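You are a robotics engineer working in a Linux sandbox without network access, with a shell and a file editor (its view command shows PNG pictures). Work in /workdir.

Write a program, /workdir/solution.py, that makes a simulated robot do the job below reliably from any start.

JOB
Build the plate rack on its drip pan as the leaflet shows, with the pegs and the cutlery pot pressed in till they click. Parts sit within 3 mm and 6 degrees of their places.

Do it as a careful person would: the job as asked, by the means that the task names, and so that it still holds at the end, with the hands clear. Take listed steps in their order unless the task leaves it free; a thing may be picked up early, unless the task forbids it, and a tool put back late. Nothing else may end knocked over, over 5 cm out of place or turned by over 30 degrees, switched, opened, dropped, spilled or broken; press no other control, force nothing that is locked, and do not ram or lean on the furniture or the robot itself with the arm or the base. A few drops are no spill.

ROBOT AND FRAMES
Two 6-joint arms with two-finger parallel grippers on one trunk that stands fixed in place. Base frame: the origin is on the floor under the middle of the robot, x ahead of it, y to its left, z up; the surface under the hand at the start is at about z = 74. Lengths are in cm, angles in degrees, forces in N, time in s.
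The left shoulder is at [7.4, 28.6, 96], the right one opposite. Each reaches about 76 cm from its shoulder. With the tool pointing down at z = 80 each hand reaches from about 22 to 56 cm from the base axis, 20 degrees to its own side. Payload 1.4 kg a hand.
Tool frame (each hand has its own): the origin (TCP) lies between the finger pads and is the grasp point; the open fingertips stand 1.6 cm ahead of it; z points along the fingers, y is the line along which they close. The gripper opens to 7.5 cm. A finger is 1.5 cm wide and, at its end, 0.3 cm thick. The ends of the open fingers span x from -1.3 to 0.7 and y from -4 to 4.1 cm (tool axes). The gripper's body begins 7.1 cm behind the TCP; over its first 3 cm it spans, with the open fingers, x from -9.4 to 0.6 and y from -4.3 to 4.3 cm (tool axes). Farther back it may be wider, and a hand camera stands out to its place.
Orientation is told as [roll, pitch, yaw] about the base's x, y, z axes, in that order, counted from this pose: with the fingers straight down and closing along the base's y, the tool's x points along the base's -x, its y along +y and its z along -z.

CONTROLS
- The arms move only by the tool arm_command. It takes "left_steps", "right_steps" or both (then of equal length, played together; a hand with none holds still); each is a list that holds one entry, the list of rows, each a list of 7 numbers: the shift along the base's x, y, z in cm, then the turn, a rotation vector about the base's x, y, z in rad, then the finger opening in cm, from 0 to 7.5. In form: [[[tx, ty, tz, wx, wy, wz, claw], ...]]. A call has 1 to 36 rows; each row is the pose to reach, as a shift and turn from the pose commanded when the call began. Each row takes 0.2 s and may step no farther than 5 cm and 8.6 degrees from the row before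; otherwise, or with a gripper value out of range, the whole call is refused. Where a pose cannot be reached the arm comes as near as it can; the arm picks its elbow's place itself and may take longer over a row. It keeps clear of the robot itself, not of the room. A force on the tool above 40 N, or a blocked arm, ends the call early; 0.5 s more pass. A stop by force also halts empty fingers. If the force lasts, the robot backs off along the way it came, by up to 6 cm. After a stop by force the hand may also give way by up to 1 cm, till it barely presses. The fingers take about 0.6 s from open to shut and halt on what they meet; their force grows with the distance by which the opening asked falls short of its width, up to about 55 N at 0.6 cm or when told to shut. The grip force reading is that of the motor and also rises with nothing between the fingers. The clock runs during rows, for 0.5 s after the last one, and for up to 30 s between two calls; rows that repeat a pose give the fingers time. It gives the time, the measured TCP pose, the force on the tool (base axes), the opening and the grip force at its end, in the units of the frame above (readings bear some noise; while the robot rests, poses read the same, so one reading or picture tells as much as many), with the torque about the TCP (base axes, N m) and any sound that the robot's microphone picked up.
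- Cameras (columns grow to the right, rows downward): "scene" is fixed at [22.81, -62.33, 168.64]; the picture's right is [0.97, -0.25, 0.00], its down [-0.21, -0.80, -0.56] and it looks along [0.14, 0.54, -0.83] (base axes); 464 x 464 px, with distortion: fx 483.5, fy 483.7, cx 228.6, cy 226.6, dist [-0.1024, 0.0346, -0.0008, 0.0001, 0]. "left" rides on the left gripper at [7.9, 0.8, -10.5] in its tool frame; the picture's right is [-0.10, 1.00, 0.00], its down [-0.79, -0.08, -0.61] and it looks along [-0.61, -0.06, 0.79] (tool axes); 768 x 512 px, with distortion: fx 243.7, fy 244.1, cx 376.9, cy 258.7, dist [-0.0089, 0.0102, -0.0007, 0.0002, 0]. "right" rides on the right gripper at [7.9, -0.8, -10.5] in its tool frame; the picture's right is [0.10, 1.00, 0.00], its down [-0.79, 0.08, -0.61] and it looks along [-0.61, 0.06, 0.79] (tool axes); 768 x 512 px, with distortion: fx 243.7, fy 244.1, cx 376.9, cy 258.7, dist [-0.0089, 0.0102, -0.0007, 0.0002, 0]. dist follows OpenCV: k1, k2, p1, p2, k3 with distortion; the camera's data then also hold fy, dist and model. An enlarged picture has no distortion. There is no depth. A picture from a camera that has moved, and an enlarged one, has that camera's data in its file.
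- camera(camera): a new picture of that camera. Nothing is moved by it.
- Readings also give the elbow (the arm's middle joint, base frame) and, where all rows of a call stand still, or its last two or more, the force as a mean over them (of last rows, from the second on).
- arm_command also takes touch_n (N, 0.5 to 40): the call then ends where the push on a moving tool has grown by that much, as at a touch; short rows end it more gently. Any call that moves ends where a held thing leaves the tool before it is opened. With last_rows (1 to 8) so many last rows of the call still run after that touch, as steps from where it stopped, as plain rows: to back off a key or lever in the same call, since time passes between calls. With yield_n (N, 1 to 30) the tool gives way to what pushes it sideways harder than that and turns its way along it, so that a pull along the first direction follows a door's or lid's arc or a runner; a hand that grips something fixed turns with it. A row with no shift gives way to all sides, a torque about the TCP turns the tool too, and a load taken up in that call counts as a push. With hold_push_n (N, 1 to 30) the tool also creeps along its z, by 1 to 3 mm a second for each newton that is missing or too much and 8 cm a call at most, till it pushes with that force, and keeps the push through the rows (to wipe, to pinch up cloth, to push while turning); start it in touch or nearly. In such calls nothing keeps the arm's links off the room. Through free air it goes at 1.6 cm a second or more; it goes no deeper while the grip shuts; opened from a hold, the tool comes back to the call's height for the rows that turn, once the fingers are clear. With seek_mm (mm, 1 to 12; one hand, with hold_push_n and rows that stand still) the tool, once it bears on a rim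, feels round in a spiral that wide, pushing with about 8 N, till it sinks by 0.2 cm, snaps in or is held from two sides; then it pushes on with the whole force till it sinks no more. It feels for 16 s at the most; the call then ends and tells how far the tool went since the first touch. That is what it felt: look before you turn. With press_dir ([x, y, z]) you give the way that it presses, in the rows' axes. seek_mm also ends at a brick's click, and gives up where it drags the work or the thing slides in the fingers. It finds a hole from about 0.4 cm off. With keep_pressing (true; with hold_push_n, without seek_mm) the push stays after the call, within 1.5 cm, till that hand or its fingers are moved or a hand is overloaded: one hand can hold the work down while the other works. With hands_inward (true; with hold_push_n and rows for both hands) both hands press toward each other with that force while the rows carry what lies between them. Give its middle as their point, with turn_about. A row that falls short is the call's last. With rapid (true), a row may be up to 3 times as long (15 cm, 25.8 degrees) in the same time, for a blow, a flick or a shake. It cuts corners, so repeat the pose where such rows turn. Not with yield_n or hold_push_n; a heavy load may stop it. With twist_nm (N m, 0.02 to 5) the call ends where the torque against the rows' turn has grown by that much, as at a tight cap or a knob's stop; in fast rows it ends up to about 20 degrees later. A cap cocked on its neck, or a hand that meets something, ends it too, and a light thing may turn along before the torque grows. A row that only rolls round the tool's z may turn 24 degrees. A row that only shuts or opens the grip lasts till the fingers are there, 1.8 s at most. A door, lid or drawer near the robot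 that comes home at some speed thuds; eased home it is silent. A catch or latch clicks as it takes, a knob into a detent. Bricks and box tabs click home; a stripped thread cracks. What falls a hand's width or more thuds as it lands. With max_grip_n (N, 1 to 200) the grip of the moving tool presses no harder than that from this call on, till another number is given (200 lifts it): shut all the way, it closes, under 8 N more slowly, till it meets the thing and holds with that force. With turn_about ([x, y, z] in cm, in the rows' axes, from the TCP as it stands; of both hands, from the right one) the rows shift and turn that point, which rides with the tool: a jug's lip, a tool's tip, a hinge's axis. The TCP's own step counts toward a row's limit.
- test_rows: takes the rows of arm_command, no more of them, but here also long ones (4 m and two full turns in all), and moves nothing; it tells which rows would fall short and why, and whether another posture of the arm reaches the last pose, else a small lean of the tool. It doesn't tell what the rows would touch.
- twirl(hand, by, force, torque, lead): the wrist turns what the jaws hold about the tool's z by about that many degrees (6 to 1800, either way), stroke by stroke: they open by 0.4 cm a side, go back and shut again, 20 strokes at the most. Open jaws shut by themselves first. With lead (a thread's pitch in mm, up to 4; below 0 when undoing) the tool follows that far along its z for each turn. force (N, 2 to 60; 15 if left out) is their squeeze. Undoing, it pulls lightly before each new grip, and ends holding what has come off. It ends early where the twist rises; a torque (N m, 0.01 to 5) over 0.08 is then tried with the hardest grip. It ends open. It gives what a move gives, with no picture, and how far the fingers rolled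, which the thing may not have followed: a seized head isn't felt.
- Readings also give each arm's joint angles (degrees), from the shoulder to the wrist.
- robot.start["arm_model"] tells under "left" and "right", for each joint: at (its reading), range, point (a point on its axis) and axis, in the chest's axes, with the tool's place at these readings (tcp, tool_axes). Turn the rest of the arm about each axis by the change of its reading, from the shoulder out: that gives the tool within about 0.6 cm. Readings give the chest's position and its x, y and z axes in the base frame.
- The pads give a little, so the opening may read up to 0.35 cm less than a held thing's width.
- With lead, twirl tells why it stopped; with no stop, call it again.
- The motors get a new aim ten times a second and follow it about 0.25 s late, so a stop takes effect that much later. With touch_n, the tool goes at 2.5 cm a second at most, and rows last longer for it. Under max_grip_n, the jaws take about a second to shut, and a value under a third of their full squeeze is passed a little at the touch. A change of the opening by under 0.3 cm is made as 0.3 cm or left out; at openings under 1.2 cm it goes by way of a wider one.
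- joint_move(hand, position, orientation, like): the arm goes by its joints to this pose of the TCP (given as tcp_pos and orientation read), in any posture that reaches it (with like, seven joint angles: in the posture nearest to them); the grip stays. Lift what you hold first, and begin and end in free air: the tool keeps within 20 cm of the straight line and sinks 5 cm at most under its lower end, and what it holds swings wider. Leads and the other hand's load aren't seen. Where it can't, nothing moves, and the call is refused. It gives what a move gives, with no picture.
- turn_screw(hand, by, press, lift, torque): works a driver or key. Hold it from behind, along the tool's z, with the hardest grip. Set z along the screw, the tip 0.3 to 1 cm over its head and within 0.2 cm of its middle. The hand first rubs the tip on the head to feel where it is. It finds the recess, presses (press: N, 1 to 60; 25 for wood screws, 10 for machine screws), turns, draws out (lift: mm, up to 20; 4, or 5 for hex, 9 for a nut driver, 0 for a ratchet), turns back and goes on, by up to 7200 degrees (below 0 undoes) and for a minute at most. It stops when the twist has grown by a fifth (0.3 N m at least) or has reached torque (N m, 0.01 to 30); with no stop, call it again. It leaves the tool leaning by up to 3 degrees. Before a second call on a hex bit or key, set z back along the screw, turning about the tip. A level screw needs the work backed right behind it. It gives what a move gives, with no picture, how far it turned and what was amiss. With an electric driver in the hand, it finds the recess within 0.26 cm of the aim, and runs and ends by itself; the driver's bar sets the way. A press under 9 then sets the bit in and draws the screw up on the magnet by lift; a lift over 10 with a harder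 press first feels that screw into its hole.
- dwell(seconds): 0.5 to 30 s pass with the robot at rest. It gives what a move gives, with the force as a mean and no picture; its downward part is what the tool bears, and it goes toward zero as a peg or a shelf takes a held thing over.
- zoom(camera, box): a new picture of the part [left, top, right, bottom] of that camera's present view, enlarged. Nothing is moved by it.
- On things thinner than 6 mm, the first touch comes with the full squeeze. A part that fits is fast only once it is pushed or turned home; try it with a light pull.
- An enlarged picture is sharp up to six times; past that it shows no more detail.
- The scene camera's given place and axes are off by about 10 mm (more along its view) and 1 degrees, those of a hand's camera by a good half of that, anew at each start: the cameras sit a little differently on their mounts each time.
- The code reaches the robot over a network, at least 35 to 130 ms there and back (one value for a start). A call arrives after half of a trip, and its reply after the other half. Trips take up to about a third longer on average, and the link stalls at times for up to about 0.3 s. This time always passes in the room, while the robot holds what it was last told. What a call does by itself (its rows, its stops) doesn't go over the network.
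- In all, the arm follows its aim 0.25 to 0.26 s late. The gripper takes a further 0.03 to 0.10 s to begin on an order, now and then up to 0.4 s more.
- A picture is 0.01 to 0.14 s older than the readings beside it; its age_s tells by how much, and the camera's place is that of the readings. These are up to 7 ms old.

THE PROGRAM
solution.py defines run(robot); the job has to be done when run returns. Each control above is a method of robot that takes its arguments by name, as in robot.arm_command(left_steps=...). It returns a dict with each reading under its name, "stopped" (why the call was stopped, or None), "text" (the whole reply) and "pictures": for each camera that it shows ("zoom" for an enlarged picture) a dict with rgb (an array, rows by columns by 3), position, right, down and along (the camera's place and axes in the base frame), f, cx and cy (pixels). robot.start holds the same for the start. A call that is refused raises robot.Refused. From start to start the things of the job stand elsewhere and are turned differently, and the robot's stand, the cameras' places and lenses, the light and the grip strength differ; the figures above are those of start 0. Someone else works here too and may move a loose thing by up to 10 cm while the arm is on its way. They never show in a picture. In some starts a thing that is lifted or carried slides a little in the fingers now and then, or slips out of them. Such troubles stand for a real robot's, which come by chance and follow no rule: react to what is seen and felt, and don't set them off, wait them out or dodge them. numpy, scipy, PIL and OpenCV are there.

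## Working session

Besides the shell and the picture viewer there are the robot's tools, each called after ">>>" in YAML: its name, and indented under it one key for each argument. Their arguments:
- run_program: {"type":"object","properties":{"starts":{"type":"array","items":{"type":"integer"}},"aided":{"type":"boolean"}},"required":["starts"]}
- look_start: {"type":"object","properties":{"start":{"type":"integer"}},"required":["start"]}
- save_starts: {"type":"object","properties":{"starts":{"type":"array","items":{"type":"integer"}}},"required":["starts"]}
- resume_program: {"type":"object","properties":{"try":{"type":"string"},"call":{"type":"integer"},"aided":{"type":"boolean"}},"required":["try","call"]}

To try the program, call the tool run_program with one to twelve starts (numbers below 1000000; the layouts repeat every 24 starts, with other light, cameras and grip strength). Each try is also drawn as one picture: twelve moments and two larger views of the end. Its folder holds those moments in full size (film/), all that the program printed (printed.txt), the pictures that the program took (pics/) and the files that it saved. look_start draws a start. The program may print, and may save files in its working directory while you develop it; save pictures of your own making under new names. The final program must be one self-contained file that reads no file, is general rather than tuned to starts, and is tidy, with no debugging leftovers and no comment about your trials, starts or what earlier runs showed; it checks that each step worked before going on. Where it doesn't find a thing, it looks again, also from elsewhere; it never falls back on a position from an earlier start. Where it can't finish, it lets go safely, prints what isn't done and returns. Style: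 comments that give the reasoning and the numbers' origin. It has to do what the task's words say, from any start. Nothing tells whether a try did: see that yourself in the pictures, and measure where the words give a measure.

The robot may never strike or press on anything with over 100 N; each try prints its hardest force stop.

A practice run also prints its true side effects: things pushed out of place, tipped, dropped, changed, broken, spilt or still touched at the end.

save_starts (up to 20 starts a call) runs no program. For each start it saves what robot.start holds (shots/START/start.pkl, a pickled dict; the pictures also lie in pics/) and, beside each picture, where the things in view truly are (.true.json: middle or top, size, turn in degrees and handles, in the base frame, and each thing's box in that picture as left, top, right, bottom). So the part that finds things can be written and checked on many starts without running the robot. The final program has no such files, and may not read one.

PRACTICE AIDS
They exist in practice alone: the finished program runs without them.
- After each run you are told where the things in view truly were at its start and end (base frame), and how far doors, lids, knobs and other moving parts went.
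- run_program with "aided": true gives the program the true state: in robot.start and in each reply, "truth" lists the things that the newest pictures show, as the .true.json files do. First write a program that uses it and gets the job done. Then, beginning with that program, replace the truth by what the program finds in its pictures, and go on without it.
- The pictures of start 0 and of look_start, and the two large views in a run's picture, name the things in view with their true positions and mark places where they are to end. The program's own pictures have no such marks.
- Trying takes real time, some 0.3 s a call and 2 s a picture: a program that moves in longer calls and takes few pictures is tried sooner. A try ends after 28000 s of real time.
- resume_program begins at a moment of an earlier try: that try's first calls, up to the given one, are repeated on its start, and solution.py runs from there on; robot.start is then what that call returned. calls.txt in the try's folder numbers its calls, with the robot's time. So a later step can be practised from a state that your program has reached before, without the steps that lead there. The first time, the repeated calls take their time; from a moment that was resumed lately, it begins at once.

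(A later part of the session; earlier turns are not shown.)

>>> run_program:
  starts: [136,137,138,139,140,141,142,143,144,145,146,147]
  aided: false

```text
start 136: the program ran to its end; ended at 1133 s after 845 calls; force stops 0; side effects: none; picture: runs/029_start136/film.png
truly, at the start (base frame, cm): drip pan middle [45.7, 0.5, 74.7], turned -85.0 degrees; rack foot middle [42.1, 22.2, 76.6], turned -89.0 degrees; rack foot middle [42.0, 27.4, 76.6], turned -89.0 degrees; plain rail middle [46.0, 32.8, 75.7], turned 1.0 degrees; plain rail middle [45.9, 38.4, 75.7], turned 1.0 degrees; green rail middle [43.9, 53.7, 74.9], turned -25.0 degrees; long peg middle [57.5, -22.0, 80.7], turned -90.0 degrees; long peg middle [57.5, -28.0, 80.7], turned -90.0 degrees; long peg middle [57.5, -34.0, 80.7], turned -90.0 degrees; long peg middle [57.5, -40.0, 80.7], turned -90.0 degrees; long peg middle [51.3, -22.0, 80.7], turned -90.0 degrees; long peg middle [51.3, -28.0, 80.7], turned -90.0 degrees; long peg middle [51.3, -34.0, 80.7], turned -90.0 degrees; long peg middle [51.3, -40.0, 80.7], turned -90.0 degrees; short peg middle [45.0, -22.0, 78.7], turned -90.0 degrees; short peg middle [45.0, -28.0, 78.7], turned -90.0 degrees
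truly, at the end (base frame, cm): drip pan middle [45.7, 0.5, 74.7], turned -85.0 degrees; rack foot middle [44.6, 12.4, 76.2], turned -85.0 degrees; rack foot middle [46.7, -11.5, 76.2], turned -85.0 degrees; plain rail middle [52.4, 1.0, 77.5], turned -85.0 degrees; plain rail middle [45.7, 0.5, 77.5], turned -85.0 degrees; green rail middle [38.9, -0.1, 77.5], turned -85.0 degrees; long peg middle [52.2, 3.4, 83.1], turned -67.0 degrees; long peg middle [45.9, -2.0, 83.0], turned -66.0 degrees; long peg middle [45.5, 3.0, 83.0], turned -55.0 degrees; long peg middle [46.4, -7.0, 83.0], turned -44.0 degrees; long peg middle [53.1, -6.5, 83.0], turned -76.0 degrees; long peg middle [45.1, 7.9, 83.0], turned -45.0 degrees; long peg middle [52.6, -1.5, 83.0], turned -55.0 degrees; long peg middle [51.8, 8.4, 83.1], turned -60.0 degrees; short peg middle [39.1, -2.6, 81.0], turned -50.0 degrees; short peg middle [38.7, 2.4, 81.0], turned -45.0 degrees
left foot: the left arm stopped: stopped in row 4 (left hand): the held thing left the tool; the commanded pose is now the measured one
right foot: the foot did not show where expected
long peg in hole 1 of the back rail: the pan did not show where expected
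The rack is built.

start 137: the program ran to its end; ended at 903 s after 642 calls; force stops 0; side effects: none; picture: runs/029_start137/film.png
truly, at the start (base frame, cm): drip pan middle [41.7, 6.1, 74.7], turned -93.0 degrees; rack foot middle [23.4, 0.4, 75.8], turned 173.0 degrees; rack foot middle [33.8, 32.2, 76.6], turned -89.0 degrees; plain rail middle [40.4, 37.2, 75.7], turned 3.0 degrees; plain rail middle [37.7, 43.3, 75.7], turned 1.0 degrees; green rail middle [35.7, 55.1, 75.3], turned 16.0 degrees; long peg middle [54.2, -17.9, 80.7], turned -92.0 degrees; long peg middle [54.0, -23.9, 80.7], turned -92.0 degrees; long peg middle [53.8, -29.9, 80.7], turned -92.0 degrees; long peg middle [53.6, -35.9, 80.7], turned -92.0 degrees; long peg middle [48.0, -17.7, 80.7], turned -92.0 degrees; long peg middle [47.8, -23.7, 80.7], turned -92.0 degrees; long peg middle [47.6, -29.7, 80.7], turned -92.0 degrees; long peg middle [47.4, -35.6, 80.7], turned -92.0 degrees; short peg middle [41.7, -17.4, 78.7], turned -92.0 degrees; short peg middle [41.5, -23.4, 78.7], turned -92.0 degrees
truly, at the end (base frame, cm): drip pan middle [41.8, 6.1, 74.7], turned -93.0 degrees; rack foot middle [41.3, -5.8, 76.2], turned 87.0 degrees; rack foot middle [42.4, 18.2, 76.2], turned -93.0 degrees; plain rail middle [48.6, 5.9, 77.5], turned -93.0 degrees; plain rail middle [41.9, 6.2, 77.5], turned -93.0 degrees; green rail middle [35.0, 6.5, 77.5], turned -93.0 degrees; long peg middle [41.5, -1.3, 83.0], turned -63.0 degrees; long peg middle [42.2, 13.7, 83.0], turned -53.0 degrees; long peg middle [49.0, 13.4, 83.0], turned -43.0 degrees; long peg middle [41.7, 3.7, 83.0], turned -42.0 degrees; long peg middle [42.0, 8.7, 83.0], turned -63.0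 degrees; long peg middle [48.7, 8.4, 83.0], turned -63.0 degrees; long peg middle [48.5, 3.4, 83.0], turned -53.0 degrees; long peg middle [48.3, -1.6, 83.0], turned -52.0 degrees; short peg middle [35.4, 14.0, 81.0], turned -51.0 degrees; short peg middle [34.9, 4.0, 81.0], turned -52.0 degrees
The rack is built.

start 138: the program ran to its end; ended at 867 s after 621 calls; force stops 0; side effects: none; picture: runs/029_start138/film.png
truly, at the start (base frame, cm): drip pan middle [45.2, 15.7, 74.7], turned 0.0 degrees; rack foot middle [35.5, 41.6, 76.6], turned 104.0 degrees; rack foot middle [56.4, 41.9, 76.6], turned 93.0 degrees; plain rail middle [46.4, 47.9, 75.7], turned -1.0 degrees; plain rail middle [46.5, 53.5, 75.7], turned -1.0 degrees; green rail middle [41.8, 64.0, 75.5], turned 23.0 degrees; long peg middle [58.9, -8.6, 80.7], turned -98.0 degrees; long peg middle [58.0, -14.6, 80.7], turned -98.0 degrees; long peg middle [57.2, -20.5, 80.7], turned -98.0 degrees; long peg middle [56.3, -26.5, 80.7], turned -98.0 degrees; long peg middle [52.8, -7.7, 80.7], turned -98.0 degrees; long peg middle [51.9, -13.7, 80.7], turned -98.0 degrees; long peg middle [51.0, -19.6, 80.7], turned -98.0 degrees; long peg middle [50.1, -25.5, 80.7], turned -98.0 degrees; short peg middle [46.5, -6.8, 78.7], turned -98.0 degrees; short peg middle [45.7, -12.8, 78.7], turned -98.0 degrees
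truly, at the end (base frame, cm): drip pan middle [45.2, 15.7, 74.7], turned 0.0 degrees; rack foot middle [33.3, 15.8, 76.2], turned 0.0 degrees; rack foot middle [57.3, 15.7, 76.2], turned 0.0 degrees; plain rail middle [45.3, 22.5, 77.5], turned 0.0 degrees; plain rail middle [45.3, 15.7, 77.5], turned 0.0 degrees; green rail middle [45.3, 9.0, 77.5], turned 0.0 degrees; long peg middle [52.8, 15.6, 83.1], turned -61.0 degrees; long peg middle [47.8, 15.7, 83.1], turned -59.0 degrees; long peg middle [37.8, 22.6, 83.0], turned -47.0 degrees; long peg middle [42.8, 22.5, 83.0], turned -51.0 degrees; long peg middle [52.8, 22.5, 83.0], turned -70.0 degrees; long peg middle [47.8, 22.5, 83.0], turned -59.0 degrees; long peg middle [42.8, 15.7, 83.0], turned -60.0 degrees; long peg middle [37.8, 15.8, 83.0], turned -41.0 degrees; short peg middle [47.8, 9.0, 81.0], turned -57.0 degrees; short peg middle [42.8, 9.0, 81.0], turned -80.0 degrees
The rack is built.

start 139: the program ran to its end; ended at 980 s after 744 calls; force stops 0; side effects: none; picture: runs/029_start139/film.png
truly, at the start (base frame, cm): drip pan middle [34.6, 12.4, 74.7], turned -91.0 degrees; rack foot middle [31.0, 32.2, 76.6], turned -90.0 degrees; rack foot middle [31.0, 37.4, 76.6], turned -90.0 degrees; plain rail middle [35.0, 42.8, 75.7], turned 0.0 degrees; plain rail middle [35.0, 48.4, 75.7], turned 0.0 degrees; green rail middle [42.6, 63.5, 74.9], turned 24.0 degrees; long peg middle [47.4, -10.7, 80.7], turned -88.0 degrees; long peg middle [47.5, -16.7, 80.7], turned -88.0 degrees; long peg middle [47.7, -22.7, 80.7], turned -88.0 degrees; long peg middle [47.9, -28.7, 80.7], turned -88.0 degrees; long peg middle [41.2, -10.9, 80.7], turned -88.0 degrees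; long peg middle [41.3, -16.9, 80.7], turned -88.0 degrees; long peg middle [41.5, -22.9, 80.7], turned -88.0 degrees; long peg middle [41.7, -28.9, 80.7], turned -88.0 degrees; short peg middle [34.9, -11.1, 78.7], turned -88.0 degrees; short peg middle [35.0, -17.1, 78.7], turned -88.0 degrees
truly, at the end (base frame, cm): drip pan middle [34.6, 12.4, 74.7], turned -91.0 degrees; rack foot middle [34.8, 24.4, 76.2], turned -91.0 degrees; rack foot middle [34.6, 0.4, 76.2], turned -91.0 degrees; plain rail middle [41.5, 12.4, 77.5], turned -91.0 degrees; plain rail middle [34.7, 12.5, 77.5], turned -91.0 degrees; green rail middle [27.9, 12.5, 77.5], turned -91.0 degrees; long peg middle [34.8, 20.0, 83.1], turned -50.0 degrees; long peg middle [34.6, 5.0, 83.0], turned -80.0 degrees; long peg middle [34.7, 10.0, 83.0], turned -40.0 degrees; long peg middle [41.5, 14.9, 83.0], turned -41.0 degrees; long peg middle [41.6, 19.9, 83.0], turned -51.0 degrees; long peg middle [34.7, 15.0, 83.0], turned -49.0 degrees; long peg middle [41.4, 4.9, 83.0], turned -60.0 degrees; long peg middle [41.5, 9.9, 83.0], turned -41.0 degrees; short peg middle [28.0, 20.0, 81.0], turned -51.0 degrees; short peg middle [27.9, 10.0, 81.0], turned -50.0 degrees
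right foot: no hand can bring a foot to its place
right foot: no hand can bring a foot to its place
The rack is built.

start 140: the program ran to its end; ended at 876 s after 646 calls; force stops 0; side effects: none; picture: runs/029_start140/film.png
truly, at the start (base frame, cm): drip pan middle [42.2, 9.8, 74.7], turned -91.0 degrees; rack foot middle [36.0, 32.2, 76.6], turned -90.0 degrees; rack foot middle [36.0, 37.4, 76.6], turned -90.0 degrees; plain rail middle [40.0, 42.8, 75.7], turned 0.0 degrees; plain rail middle [40.0, 48.4, 75.7], turned 0.0 degrees; green rail middle [42.8, 63.8, 74.9], turned -8.0 degrees; long peg middle [52.5, -12.0, 80.7], turned -90.0 degrees; long peg middle [52.5, -18.0, 80.7], turned -90.0 degrees; long peg middle [52.5, -24.0, 80.7], turned -90.0 degrees; long peg middle [52.5, -30.0, 80.7], turned -90.0 degrees; long peg middle [46.3, -12.0, 80.7], turned -90.0 degrees; long peg middle [46.3, -18.0, 80.7], turned -90.0 degrees; long peg middle [46.3, -24.0, 80.7], turned -90.0 degrees; long peg middle [46.3, -30.0, 80.7], turned -90.0 degrees; short peg middle [40.0, -12.0, 78.7], turned -90.0 degrees; short peg middle [40.0, -18.0, 78.7], turned -90.0 degrees
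truly, at the end (base frame, cm): drip pan middle [42.2, 9.8, 74.7], turned -91.0 degrees; rack foot middle [42.5, 21.8, 76.2], turned -91.0 degrees; rack foot middle [42.0, -2.2, 76.2], turned -91.0 degrees; plain rail middle [49.1, 9.7, 77.5], turned -91.0 degrees; plain rail middle [42.3, 9.8, 77.5], turned -91.0 degrees; green rail middle [35.5, 9.9, 77.5], turned -91.0 degrees; long peg middle [49.1, 12.2, 83.0], turned -60.0 degrees; long peg middle [42.3, 12.3, 83.0], turned -52.0 degrees; long peg middle [42.4, 17.3, 83.0], turned -51.0 degrees; long peg middle [49.1, 7.2, 83.0], turned -51.0 degrees; long peg middle [49.2, 17.2, 83.0], turned -62.0 degrees; long peg middle [42.1, 2.3, 83.0], turned -81.0 degrees; long peg middle [42.2, 7.3, 83.0], turned -52.0 degrees; long peg middle [49.0, 2.2, 83.0], turned -61.0 degrees; short peg middle [35.6, 17.4, 81.0], turned -62.0 degrees; short peg middle [35.5, 7.4, 81.0], turned -57.0 degrees
The rack is built.

start 141: the program ran to its end; ended at 939 s after 722 calls; force stops 0; side effects: none; picture: runs/029_start141/film.png
truly, at the start (base frame, cm): drip pan middle [49.5, 16.4, 74.7], turned -89.0 degrees; rack foot middle [41.2, 37.2, 76.6], turned -92.0 degrees; rack foot middle [41.3, 42.4, 76.6], turned -92.0 degrees; plain rail middle [45.5, 47.7, 75.7], turned -2.0 degrees; plain rail middle [45.7, 53.3, 75.7], turned -2.0 degrees; green rail middle [49.2, 65.0, 75.4], turned -157.0 degrees; long peg middle [59.4, -7.4, 80.7], turned -94.0 degrees; long peg middle [58.9, -13.4, 80.7], turned -94.0 degrees; long peg middle [58.5, -19.4, 80.7], turned -94.0 degrees; long peg middle [58.1, -25.4, 80.7], turned -94.0 degrees; long peg middle [53.2, -7.0, 80.7], turned -94.0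 degrees; long peg middle [52.7, -13.0, 80.7], turned -94.0 degrees; long peg middle [52.3, -19.0, 80.7], turned -94.0 degrees; long peg middle [51.9, -24.9, 80.7], turned -94.0 degrees; short peg middle [46.9, -6.5, 78.7], turned -94.0 degrees; short peg middle [46.5, -12.5, 78.7], turned -94.0 degrees
truly, at the end (base frame, cm): drip pan middle [49.5, 16.4, 74.7], turned -89.0 degrees; rack foot middle [49.3, 28.3, 76.2], turned -89.0 degrees; rack foot middle [49.7, 4.3, 76.2], turned -89.0 degrees; plain rail middle [56.3, 16.4, 77.5], turned -89.0 degrees; plain rail middle [49.5, 16.3, 77.5], turned -89.0 degrees; green rail middle [42.7, 16.1, 77.5], turned -89.0 degrees; long peg middle [56.3, 13.9, 83.0], turned -79.0 degrees; long peg middle [49.6, 8.8, 83.0], turned -67.0 degrees; long peg middle [49.5, 18.8, 83.0], turned -58.0 degrees; long peg middle [56.4, 8.9, 83.0], turned -60.0 degrees; long peg middle [56.2, 23.9, 83.0], turned -70.0 degrees; long peg middle [56.3, 18.9, 83.0], turned -57.0 degrees; long peg middle [49.3, 23.8, 83.1], turned -56.0 degrees; long peg middle [49.5, 13.8, 83.0], turned -60.0 degrees; short peg middle [42.6, 23.6, 81.0], turned -58.0 degrees; short peg middle [42.6, 18.6, 81.0], turned -65.0 degrees
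The rack is built.

start 142: the program ran to its end; ended at 912 s after 681 calls; force stops 0; side effects: none; picture: runs/029_start142/film.png
truly, at the start (base frame, cm): drip pan middle [34.2, -1.6, 74.7], turned -176.0 degrees; rack foot middle [28.5, 18.3, 76.3], turned 57.0 degrees; rack foot middle [29.0, 29.6, 76.6], turned -95.0 degrees; plain rail middle [33.4, 34.7, 75.7], turned -5.0 degrees; plain rail middle [33.9, 40.2, 75.7], turned -5.0 degrees; green rail middle [28.7, 49.9, 75.5], turned -23.0 degrees; long peg middle [47.5, -22.0, 80.7], turned -90.0 degrees; long peg middle [47.5, -28.0, 80.7], turned -90.0 degrees; long peg middle [47.5, -34.0, 80.7], turned -90.0 degrees; long peg middle [47.5, -40.0, 80.7], turned -90.0 degrees; long peg middle [41.3, -22.0, 80.7], turned -90.0 degrees; long peg middle [41.3, -28.0, 80.7], turned -90.0 degrees; long peg middle [41.3, -34.0, 80.7], turned -90.0 degrees; long peg middle [41.3, -40.0, 80.7], turned -90.0 degrees; short peg middle [35.0, -22.0, 78.7], turned -90.0 degrees; short peg middle [35.0, -28.0, 78.7], turned -90.0 degrees
truly, at the end (base frame, cm): drip pan middle [34.2, -1.6, 74.7], turned -176.0 degrees; rack foot middle [22.2, -2.3, 76.2], turned 4.0 degrees; rack foot middle [46.2, -0.8, 76.2], turned -176.0 degrees; plain rail middle [33.8, 5.3, 77.5], turned 3.0 degrees; plain rail middle [34.2, -1.5, 77.5], turned 3.0 degrees; green rail middle [34.6, -8.3, 77.5], turned 3.0 degrees; long peg middle [26.3, 4.8, 83.0], turned -37.0 degrees; long peg middle [36.7, -1.4, 83.0], turned -26.0 degrees; long peg middle [31.7, -1.7, 83.0], turned -16.0 degrees; long peg middle [26.7, -2.0, 83.1], turned -16.0 degrees; long peg middle [41.2, 5.7, 83.0], turned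 -57.0 degrees; long peg middle [36.2, 5.4, 83.0], turned -27.0 degrees; long peg middle [31.3, 5.1, 83.1], turned -16.0 degrees; long peg middle [41.6, -1.1, 83.0], turned -38.0 degrees; short peg middle [32.1, -8.5, 81.0], turned -57.0 degrees; short peg middle [27.1, -8.7, 81.1], turned -66.0 degrees
right foot: no hand can bring a foot to its place
right foot: the foot lies otherwise than it seemed
The rack is built.

start 143: the program ran to its end; ended at 818 s after 639 calls; force stops 0; side effects: none; picture: runs/029_start143/film.png
truly, at the start (base frame, cm): drip pan middle [39.1, 8.5, 74.7], turned 0.0 degrees; rack foot middle [50.5, 30.6, 76.6], turned 48.0 degrees; rack foot middle [44.5, 64.2, 75.8], turned 96.0 degrees; plain rail middle [40.0, 42.8, 75.7], turned 0.0 degrees; plain rail middle [40.0, 48.4, 75.7], turned 0.0 degrees; green rail middle [40.0, 54.0, 75.7], turned 0.0 degrees; long peg middle [54.5, -14.3, 80.7], turned -95.0 degrees; long peg middle [53.9, -20.3, 80.7], turned -95.0 degrees; long peg middle [53.4, -26.2, 80.7], turned -95.0 degrees; long peg middle [52.9, -32.2, 80.7], turned -95.0 degrees; long peg middle [48.3, -13.7, 80.7], turned -95.0 degrees; long peg middle [47.8, -19.7, 80.7], turned -95.0 degrees; long peg middle [47.2, -25.7, 80.7], turned -95.0 degrees; long peg middle [46.7, -31.7, 80.7], turned -95.0 degrees; short peg middle [42.0, -13.2, 78.7], turned -95.0 degrees; short peg middle [41.5, -19.1, 78.7], turned -95.0 degrees
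truly, at the end (base frame, cm): drip pan middle [39.1, 8.5, 74.7], turned 0.0 degrees; rack foot middle [27.2, 8.6, 76.2], turned 0.0 degrees; rack foot middle [51.2, 8.6, 76.2], turned 0.0 degrees; plain rail middle [39.2, 15.4, 77.5], turned 0.0 degrees; plain rail middle [39.1, 8.6, 77.5], turned 0.0 degrees; green rail middle [39.2, 1.8, 77.5], turned 0.0 degrees; long peg middle [36.6, 8.6, 83.0], turned -59.0 degrees; long peg middle [31.6, 8.6, 83.0], turned -41.0 degrees; long peg middle [46.6, 8.6, 83.0], turned -61.0 degrees; long peg middle [36.7, 15.4, 83.0], turned -40.0 degrees; long peg middle [46.7, 15.4, 83.1], turned -70.0 degrees; long peg middle [41.6, 8.6, 83.0], turned -69.0 degrees; long peg middle [41.7, 15.4, 83.0], turned -50.0 degrees; long peg middle [31.7, 15.4, 83.0], turned -30.0 degrees; short peg middle [31.7, 1.8, 81.0], turned -80.0 degrees; short peg middle [41.7, 1.8, 81.0], turned -68.0 degrees
The rack is built.

start 144: the program ran to its end; ended at 898 s after 640 calls; force stops 0; side effects: none; picture: runs/029_start144/film.png
truly, at the start (base frame, cm): drip pan middle [32.4, 5.2, 74.7], turned 178.0 degrees; rack foot middle [31.0, 22.2, 76.6], turned -90.0 degrees; rack foot middle [31.0, 27.4, 76.6], turned -90.0 degrees; plain rail middle [35.0, 32.8, 75.7], turned 0.0 degrees; plain rail middle [35.0, 38.4, 75.7], turned 0.0 degrees; green rail middle [36.8, 51.5, 75.4], turned -152.0 degrees; long peg middle [47.5, -22.0, 80.7], turned -90.0 degrees; long peg middle [47.5, -28.0, 80.7], turned -90.0 degrees; long peg middle [47.5, -34.0, 80.7], turned -90.0 degrees; long peg middle [47.5, -40.0, 80.7], turned -90.0 degrees; long peg middle [41.3, -22.0, 80.7], turned -90.0 degrees; long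 peg middle [41.3, -28.0, 80.7], turned -90.0 degrees; long peg middle [41.3, -34.0, 80.7], turned -90.0 degrees; long peg middle [41.3, -40.0, 80.7], turned -90.0 degrees; short peg middle [35.0, -22.0, 78.7], turned -90.0 degrees; short peg middle [35.0, -28.0, 78.7], turned -90.0 degrees
truly, at the end (base frame, cm): drip pan middle [32.4, 5.2, 74.7], turned 178.0 degrees; rack foot middle [44.5, 5.0, 76.2], turned 179.0 degrees; rack foot middle [20.5, 5.5, 76.2], turned 179.0 degrees; plain rail middle [32.7, 12.1, 77.5], turned -1.0 degrees; plain rail middle [32.5, 5.3, 77.5], turned -1.0 degrees; green rail middle [32.3, -1.6, 77.5], turned -1.0 degrees; long peg middle [34.9, 5.2, 83.1], turned -42.0 degrees; long peg middle [35.2, 12.0, 83.0], turned -31.0 degrees; long peg middle [30.0, 5.3, 83.0], turned -21.0 degrees; long peg middle [25.0, 5.4, 83.0], turned -18.0 degrees; long peg middle [40.2, 11.9, 83.0], turned -55.0 degrees; long peg middle [30.2, 12.1, 83.1], turned -31.0 degrees; long peg middle [25.2, 12.2, 83.0], turned -11.0 degrees; long peg middle [39.9, 5.1, 83.1], turned -31.0 degrees; short peg middle [24.8, -1.4, 81.0], turned -62.0 degrees; short peg middle [29.8, -1.5, 81.0], turned -51.0 degrees
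right foot: no hand can bring a foot to its place
The rack is built.

start 145: the program ran to its end; ended at 882 s after 630 calls; force stops 0; side effects: none; picture: runs/029_start145/film.png
truly, at the start (base frame, cm): drip pan middle [36.7, 11.6, 74.7], turned -90.0 degrees; rack foot middle [38.1, 32.8, 76.6], turned -89.0 degrees; rack foot middle [38.0, 38.0, 76.6], turned -89.0 degrees; plain rail middle [41.8, 43.5, 75.7], turned 1.0 degrees; plain rail middle [41.7, 49.1, 75.7], turned 1.0 degrees; green rail middle [43.5, 59.8, 75.4], turned 16.0 degrees; long peg middle [53.5, -10.2, 80.7], turned -89.0 degrees; long peg middle [53.7, -16.2, 80.7], turned -89.0 degrees; long peg middle [53.8, -22.2, 80.7], turned -89.0 degrees; long peg middle [53.9, -28.2, 80.7], turned -89.0 degrees; long peg middle [47.3, -10.4, 80.7], turned -89.0 degrees; long peg middle [47.5, -16.4, 80.7], turned -89.0 degrees; long peg middle [47.6, -22.4, 80.7], turned -89.0 degrees; long peg middle [47.7, -28.3, 80.7], turned -89.0 degrees; short peg middle [41.0, -10.5, 78.7], turned -89.0 degrees; short peg middle [41.2, -16.5, 78.7], turned -89.0 degrees
truly, at the end (base frame, cm): drip pan middle [36.7, 11.6, 74.7], turned -90.0 degrees; rack foot middle [36.7, 23.7, 76.2], turned -90.0 degrees; rack foot middle [36.7, -0.3, 76.2], turned -90.0 degrees; plain rail middle [43.5, 11.7, 77.5], turned -90.0 degrees; plain rail middle [36.7, 11.6, 77.5], turned -90.0 degrees; green rail middle [30.0, 11.6, 77.5], turned -90.0 degrees; long peg middle [36.7, 19.1, 83.0], turned -50.0 degrees; long peg middle [36.7, 14.1, 83.0], turned -50.0 degrees; long peg middle [36.7, 4.1, 83.0], turned -70.0 degrees; long peg middle [43.5, 14.2, 83.0], turned -40.0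 degrees; long peg middle [43.5, 19.1, 83.1], turned -61.0 degrees; long peg middle [36.7, 9.1, 83.0], turned -50.0 degrees; long peg middle [43.5, 4.2, 83.0], turned -60.0 degrees; long peg middle [43.5, 9.2, 83.0], turned -50.0 degrees; short peg middle [30.0, 9.1, 81.0], turned -60.0 degrees; short peg middle [30.0, 19.1, 81.0], turned -49.0 degrees
The rack is built.

start 146: the program ran to its end; ended at 830 s after 631 calls; force stops 0; side effects: none; picture: runs/029_start146/film.png
truly, at the start (base frame, cm): drip pan middle [45.2, 10.6, 74.7], turned -90.0 degrees; rack foot middle [30.8, 31.1, 76.6], turned 92.0 degrees; rack foot middle [35.1, 36.4, 76.6], turned -87.0 degrees; plain rail middle [44.0, 42.1, 75.7], turned 1.0 degrees; plain rail middle [44.4, 49.5, 75.7], turned 172.0 degrees; green rail middle [37.6, 63.9, 74.9], turned -23.0 degrees; long peg middle [53.7, -14.8, 80.7], turned -94.0 degrees; long peg middle [53.3, -20.8, 80.7], turned -94.0 degrees; long peg middle [52.9, -26.8, 80.7], turned -94.0 degrees; long peg middle [52.4, -32.8, 80.7], turned -94.0 degrees; long peg middle [47.5, -14.4, 80.7], turned -94.0 degrees; long peg middle [47.1, -20.4, 80.7], turned -94.0 degrees; long peg middle [46.7, -26.4, 80.7], turned -94.0 degrees; long peg middle [46.2, -32.4, 80.7], turned -94.0 degrees; short peg middle [41.2, -14.0, 78.7], turned -94.0 degrees; short peg middle [40.8, -19.9, 78.7], turned -94.0 degrees
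truly, at the end (base frame, cm): drip pan middle [45.2, 10.7, 74.7], turned -90.0 degrees; rack foot middle [45.3, 22.6, 76.2], turned 90.0 degrees; rack foot middle [45.1, -1.4, 76.2], turned -90.0 degrees; plain rail middle [51.9, 10.6, 77.5], turned -90.0 degrees; plain rail middle [45.1, 10.6, 77.5], turned 90.0 degrees; green rail middle [38.4, 10.7, 77.5], turned -90.0 degrees; long peg middle [45.2, 18.1, 83.0], turned -58.0 degrees; long peg middle [51.9, 8.1, 83.0], turned -69.0 degrees; long peg middle [52.0, 13.1, 83.0], turned -51.0 degrees; long peg middle [51.9, 3.1, 83.1], turned -50.0 degrees; long peg middle [52.0, 18.1, 83.0], turned -59.0 degrees; long peg middle [45.2, 13.1, 83.0], turned -60.0 degrees; long peg middle [45.1, 8.1, 83.0], turned -51.0 degrees; long peg middle [45.1, 3.1, 83.0], turned -61.0 degrees; short peg middle [38.4, 18.2, 81.0], turned -62.0 degrees; short peg middle [38.4, 13.2, 81.0], turned -49.0 degrees
The rack is built.

start 147: the program ran to its end; ended at 870 s after 653 calls; force stops 0; side effects: none; picture: runs/029_start147/film.png
truly, at the start (base frame, cm): drip pan middle [44.7, 2.4, 74.7], turned -170.0 degrees; rack foot middle [39.2, 23.3, 76.3], turned 83.0 degrees; rack foot middle [40.4, 32.6, 76.6], turned -90.0 degrees; plain rail middle [44.4, 38.0, 75.7], turned 0.0 degrees; plain rail middle [44.4, 43.6, 75.7], turned 0.0 degrees; green rail middle [57.3, 58.1, 74.9], turned 167.0 degrees; long peg middle [57.5, -17.0, 80.7], turned -90.0 degrees; long peg middle [57.5, -23.0, 80.7], turned -90.0 degrees; long peg middle [57.5, -29.0, 80.7], turned -90.0 degrees; long peg middle [57.5, -35.0, 80.7], turned -90.0 degrees; long peg middle [51.3, -17.0, 80.7], turned -90.0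 degrees; long peg middle [51.3, -23.0, 80.7], turned -90.0 degrees; long peg middle [51.3, -29.0, 80.7], turned -90.0 degrees; long peg middle [51.3, -35.0, 80.7], turned -90.0 degrees; short peg middle [45.0, -17.0, 78.7], turned -90.0 degrees; short peg middle [45.0, -23.0, 78.7], turned -90.0 degrees
truly, at the end (base frame, cm): drip pan middle [44.7, 2.4, 74.7], turned -170.0 degrees; rack foot middle [56.7, 4.4, 76.2], turned 10.0 degrees; rack foot middle [33.0, 0.4, 76.2], turned -170.0 degrees; plain rail middle [43.6, 9.1, 77.5], turned 10.0 degrees; plain rail middle [44.9, 2.5, 77.5], turned 10.0 degrees; green rail middle [46.1, -4.2, 77.5], turned 10.0 degrees; long peg middle [37.5, 1.2, 83.0], turned -61.0 degrees; long peg middle [42.4, 2.0, 83.0], turned -60.0 degrees; long peg middle [51.0, 10.4, 83.0], turned -50.0 degrees; long peg middle [52.2, 3.7, 83.0], turned -50.0 degrees; long peg middle [36.2, 7.9, 83.0], turned -51.0 degrees; long peg middle [47.3, 2.9, 83.0], turned -71.0 degrees; long peg middle [46.1, 9.5, 83.0], turned -50.0 degrees; long peg middle [41.2, 8.7, 83.0], turned -40.0 degrees; short peg middle [38.7, -5.5, 81.0], turned -71.0 degrees; short peg middle [43.6, -4.7, 81.0], turned -71.0 degrees
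right foot: the right foot is not seated
The rack is built.
```

```bash
cd /workdir && cp solution.py tmp/solution_029.py && ls runs/029_start136 runs/029_start136/film && for s in 136 137 138 139 140 141 142 143 144 145 146 147; do echo "$s snaps: $(grep -c -i 'snap' runs/029_start$s/calls.txt) thud: $(grep -c -i 'thud' runs/029_start$s/calls.txt) stops: $(grep -c -i 'stopped' runs/029_start$s/calls.txt)"; done; head -c 1500 runs/029_start136/calls.txt; cat runs/029_start136/printed.txt
```

```text
runs/029_start136:
calls.txt
film
film.png
pics
printed.txt
solution.py

runs/029_start136/film:
00_0s.png
01_42s.png
02_104s.png
03_147s.png
04_205s.png
05_289s.png
06_356s.png
07_500s.png
08_688s.png
09_850s.png
10_995s.png
11_1133s.png
136 snaps: 0 thud: 0 stops: 0
137 snaps: 0 thud: 0 stops: 0
138 snaps: 0 thud: 0 stops: 0
139 snaps: 0 thud: 0 stops: 0
140 snaps: 0 thud: 0 stops: 0
141 snaps: 0 thud: 0 stops: 0
142 snaps: 0 thud: 0 stops: 0
143 snaps: 0 thud: 0 stops: 0
144 snaps: 0 thud: 0 stops: 0
145 snaps: 0 thud: 0 stops: 0
146 snaps: 0 thud: 0 stops: 0
147 snaps: 0 thud: 0 stops: 0
1 2.3 s arm_command
2 2.4 s zoom
3 4.5 s arm_command
4 4.6 s zoom
5 7.3 s arm_command
6 7.4 s zoom
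7 10.1 s arm_command
8 10.2 s zoom
9 13.1 s arm_command
10 13.2 s zoom
11 14.8 s arm_command
12 15.0 s zoom
13 16.8 s arm_command
14 17.0 s zoom
15 19.2 s arm_command
16 19.4 s zoom
17 21.8 s arm_command
18 21.9 s zoom
19 24.0 s arm_command
20 24.1 s zoom
21 27.6 s arm_command
22 27.7 s zoom
23 29.6 s arm_command
24 29.8 s zoom
25 32.3 s arm_command
26 32.4 s zoom
27 34.9 s arm_command
28 35.0 s zoom
29 37.9 s arm_command
30 38.1 s zoom
31 39.8 s arm_command
32 39.9 s zoom
33 41.8 s arm_command
34 41.9 s zoom
35 44.1 s arm_command
36 44.3 s zoom
37 46.7 s arm_command
38 46.9 s zoom
39 48.9 s arm_command
40 49.1 s zoom
41 81.9 s arm_command
42 82.0 s zoom
43 84.0 s arm_command
44 84.2 s zoom
45 85.9 s arm_command
46 87.6 s arm_command
47 89.1 s arm_command
48 90.3 s arm_command
49 90.5 s zoom
50 92.1 s arm_command
51 93.3 s arm_command
52 93.4 s zoom
53 94.9 s arm_command
54 96.1 s arm_command
55 97.3 s arm_command
56 98.5 s arm_command
57 99.8 s arm_command
58 101.0 s arm_command
59 102.0 s arm_command
60 103.8 s arm_command
61 105.7 s arm_command
62 105.8 s zoom
63 107.9 s arm_command
64 108.0 s zoom
65 109.3 s arm_command
66 110.4 s arm_command
67 111.8 s arm_command
68 111.9 s zoom
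69 114.4 s arm_command
70 114.5 s zoom
71 116.6 s arm_command
72 116.7 s zoom
73 118.1 s arm_command
74 118.2 s zoom
75 119.7 s arm_command
76 119.8 s zoom
77 121.2 s arm_command
78 121.4 s zoom
79left foot: the left arm stopped: stopped in row 4 (left hand): the held thing left the tool; the commanded pose is now the measured one
right foot: the foot did not show where expected
long peg in hole 1 of the back rail: the pan did not show where expected
The rack is built.
```

View /workdir/runs/029_start136/film.png

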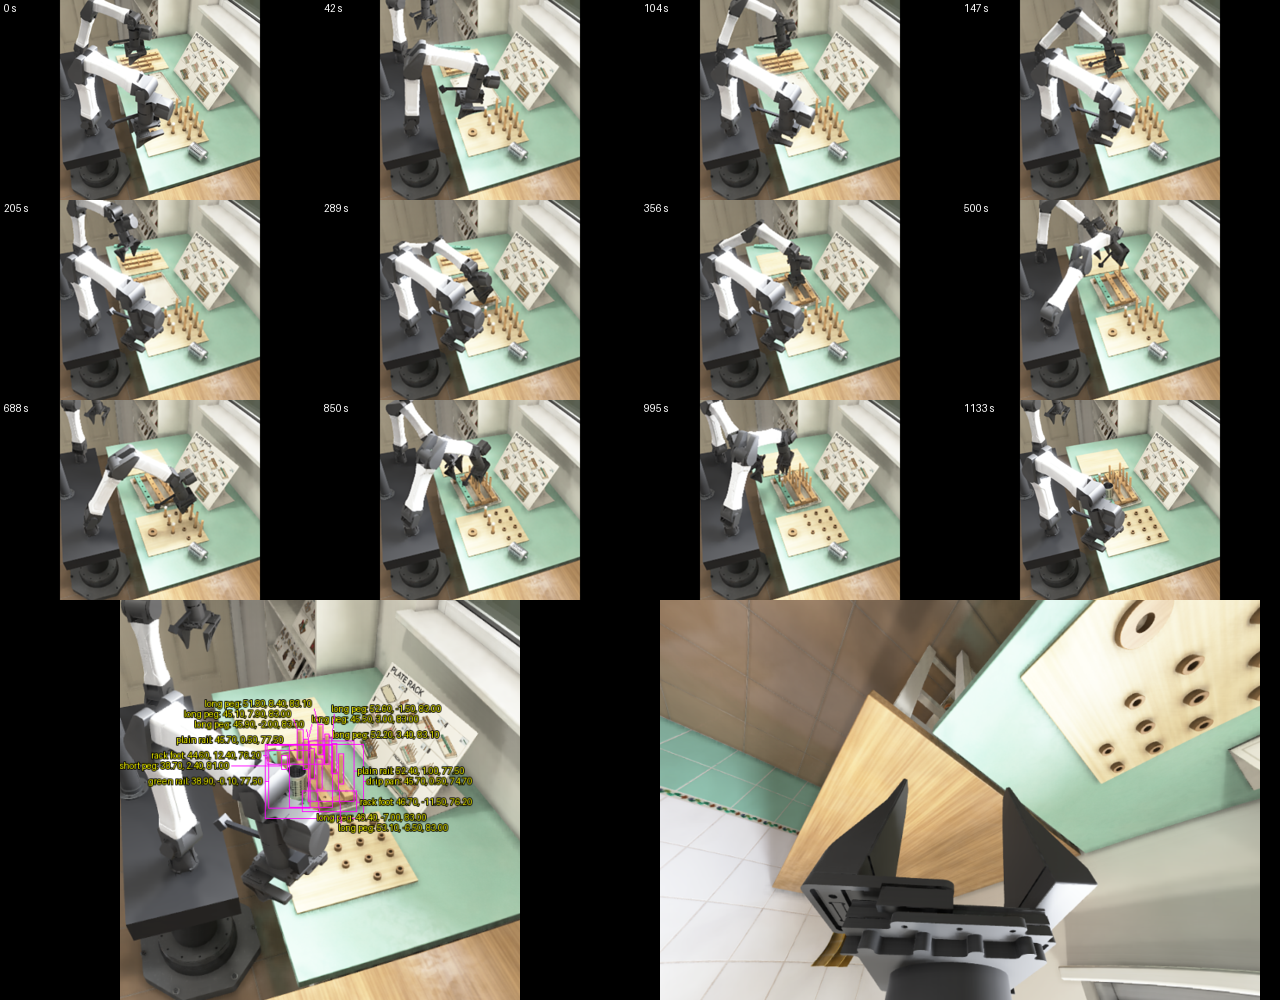

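```bash
cd /workdir && ls runs/029_start136/pics | tail -5; ls runs/029_start136/pics | wc -l; cat > tmp/last.py <<'E'
import sys,glob,cv2,numpy as np
run=sys.argv[1];starts=sys.argv[2].split(',');out=sys.argv[3]
rows=[]
for s in starts:
    p=sorted(glob.glob(f'/workdir/runs/{run}_start{s}/pics/*.png'))
    ims=[cv2.resize(cv2.imread(f),(720,480),interpolation=cv2.INTER_AREA) for f in p[-2:]]
    im=np.hstack(ims);cv2.putText(im,s+' '+p[-1].split('/')[-1],(8,24),0,0.8,(0,0,255),2);rows.append(im)
cv2.imwrite(out,np.vstack(rows))
E
python tmp/last.py 029 136,137,138 tmp/l1.png; python tmp/last.py 029 139,140,141 tmp/l2.png; python tmp/last.py 029 142,143,144 tmp/l3.png; python tmp/last.py 029 145,146,147 tmp/l4.png
```

```text
887_zoom.png
896_zoom.json
896_zoom.png
899_zoom.json
899_zoom.png
750
```

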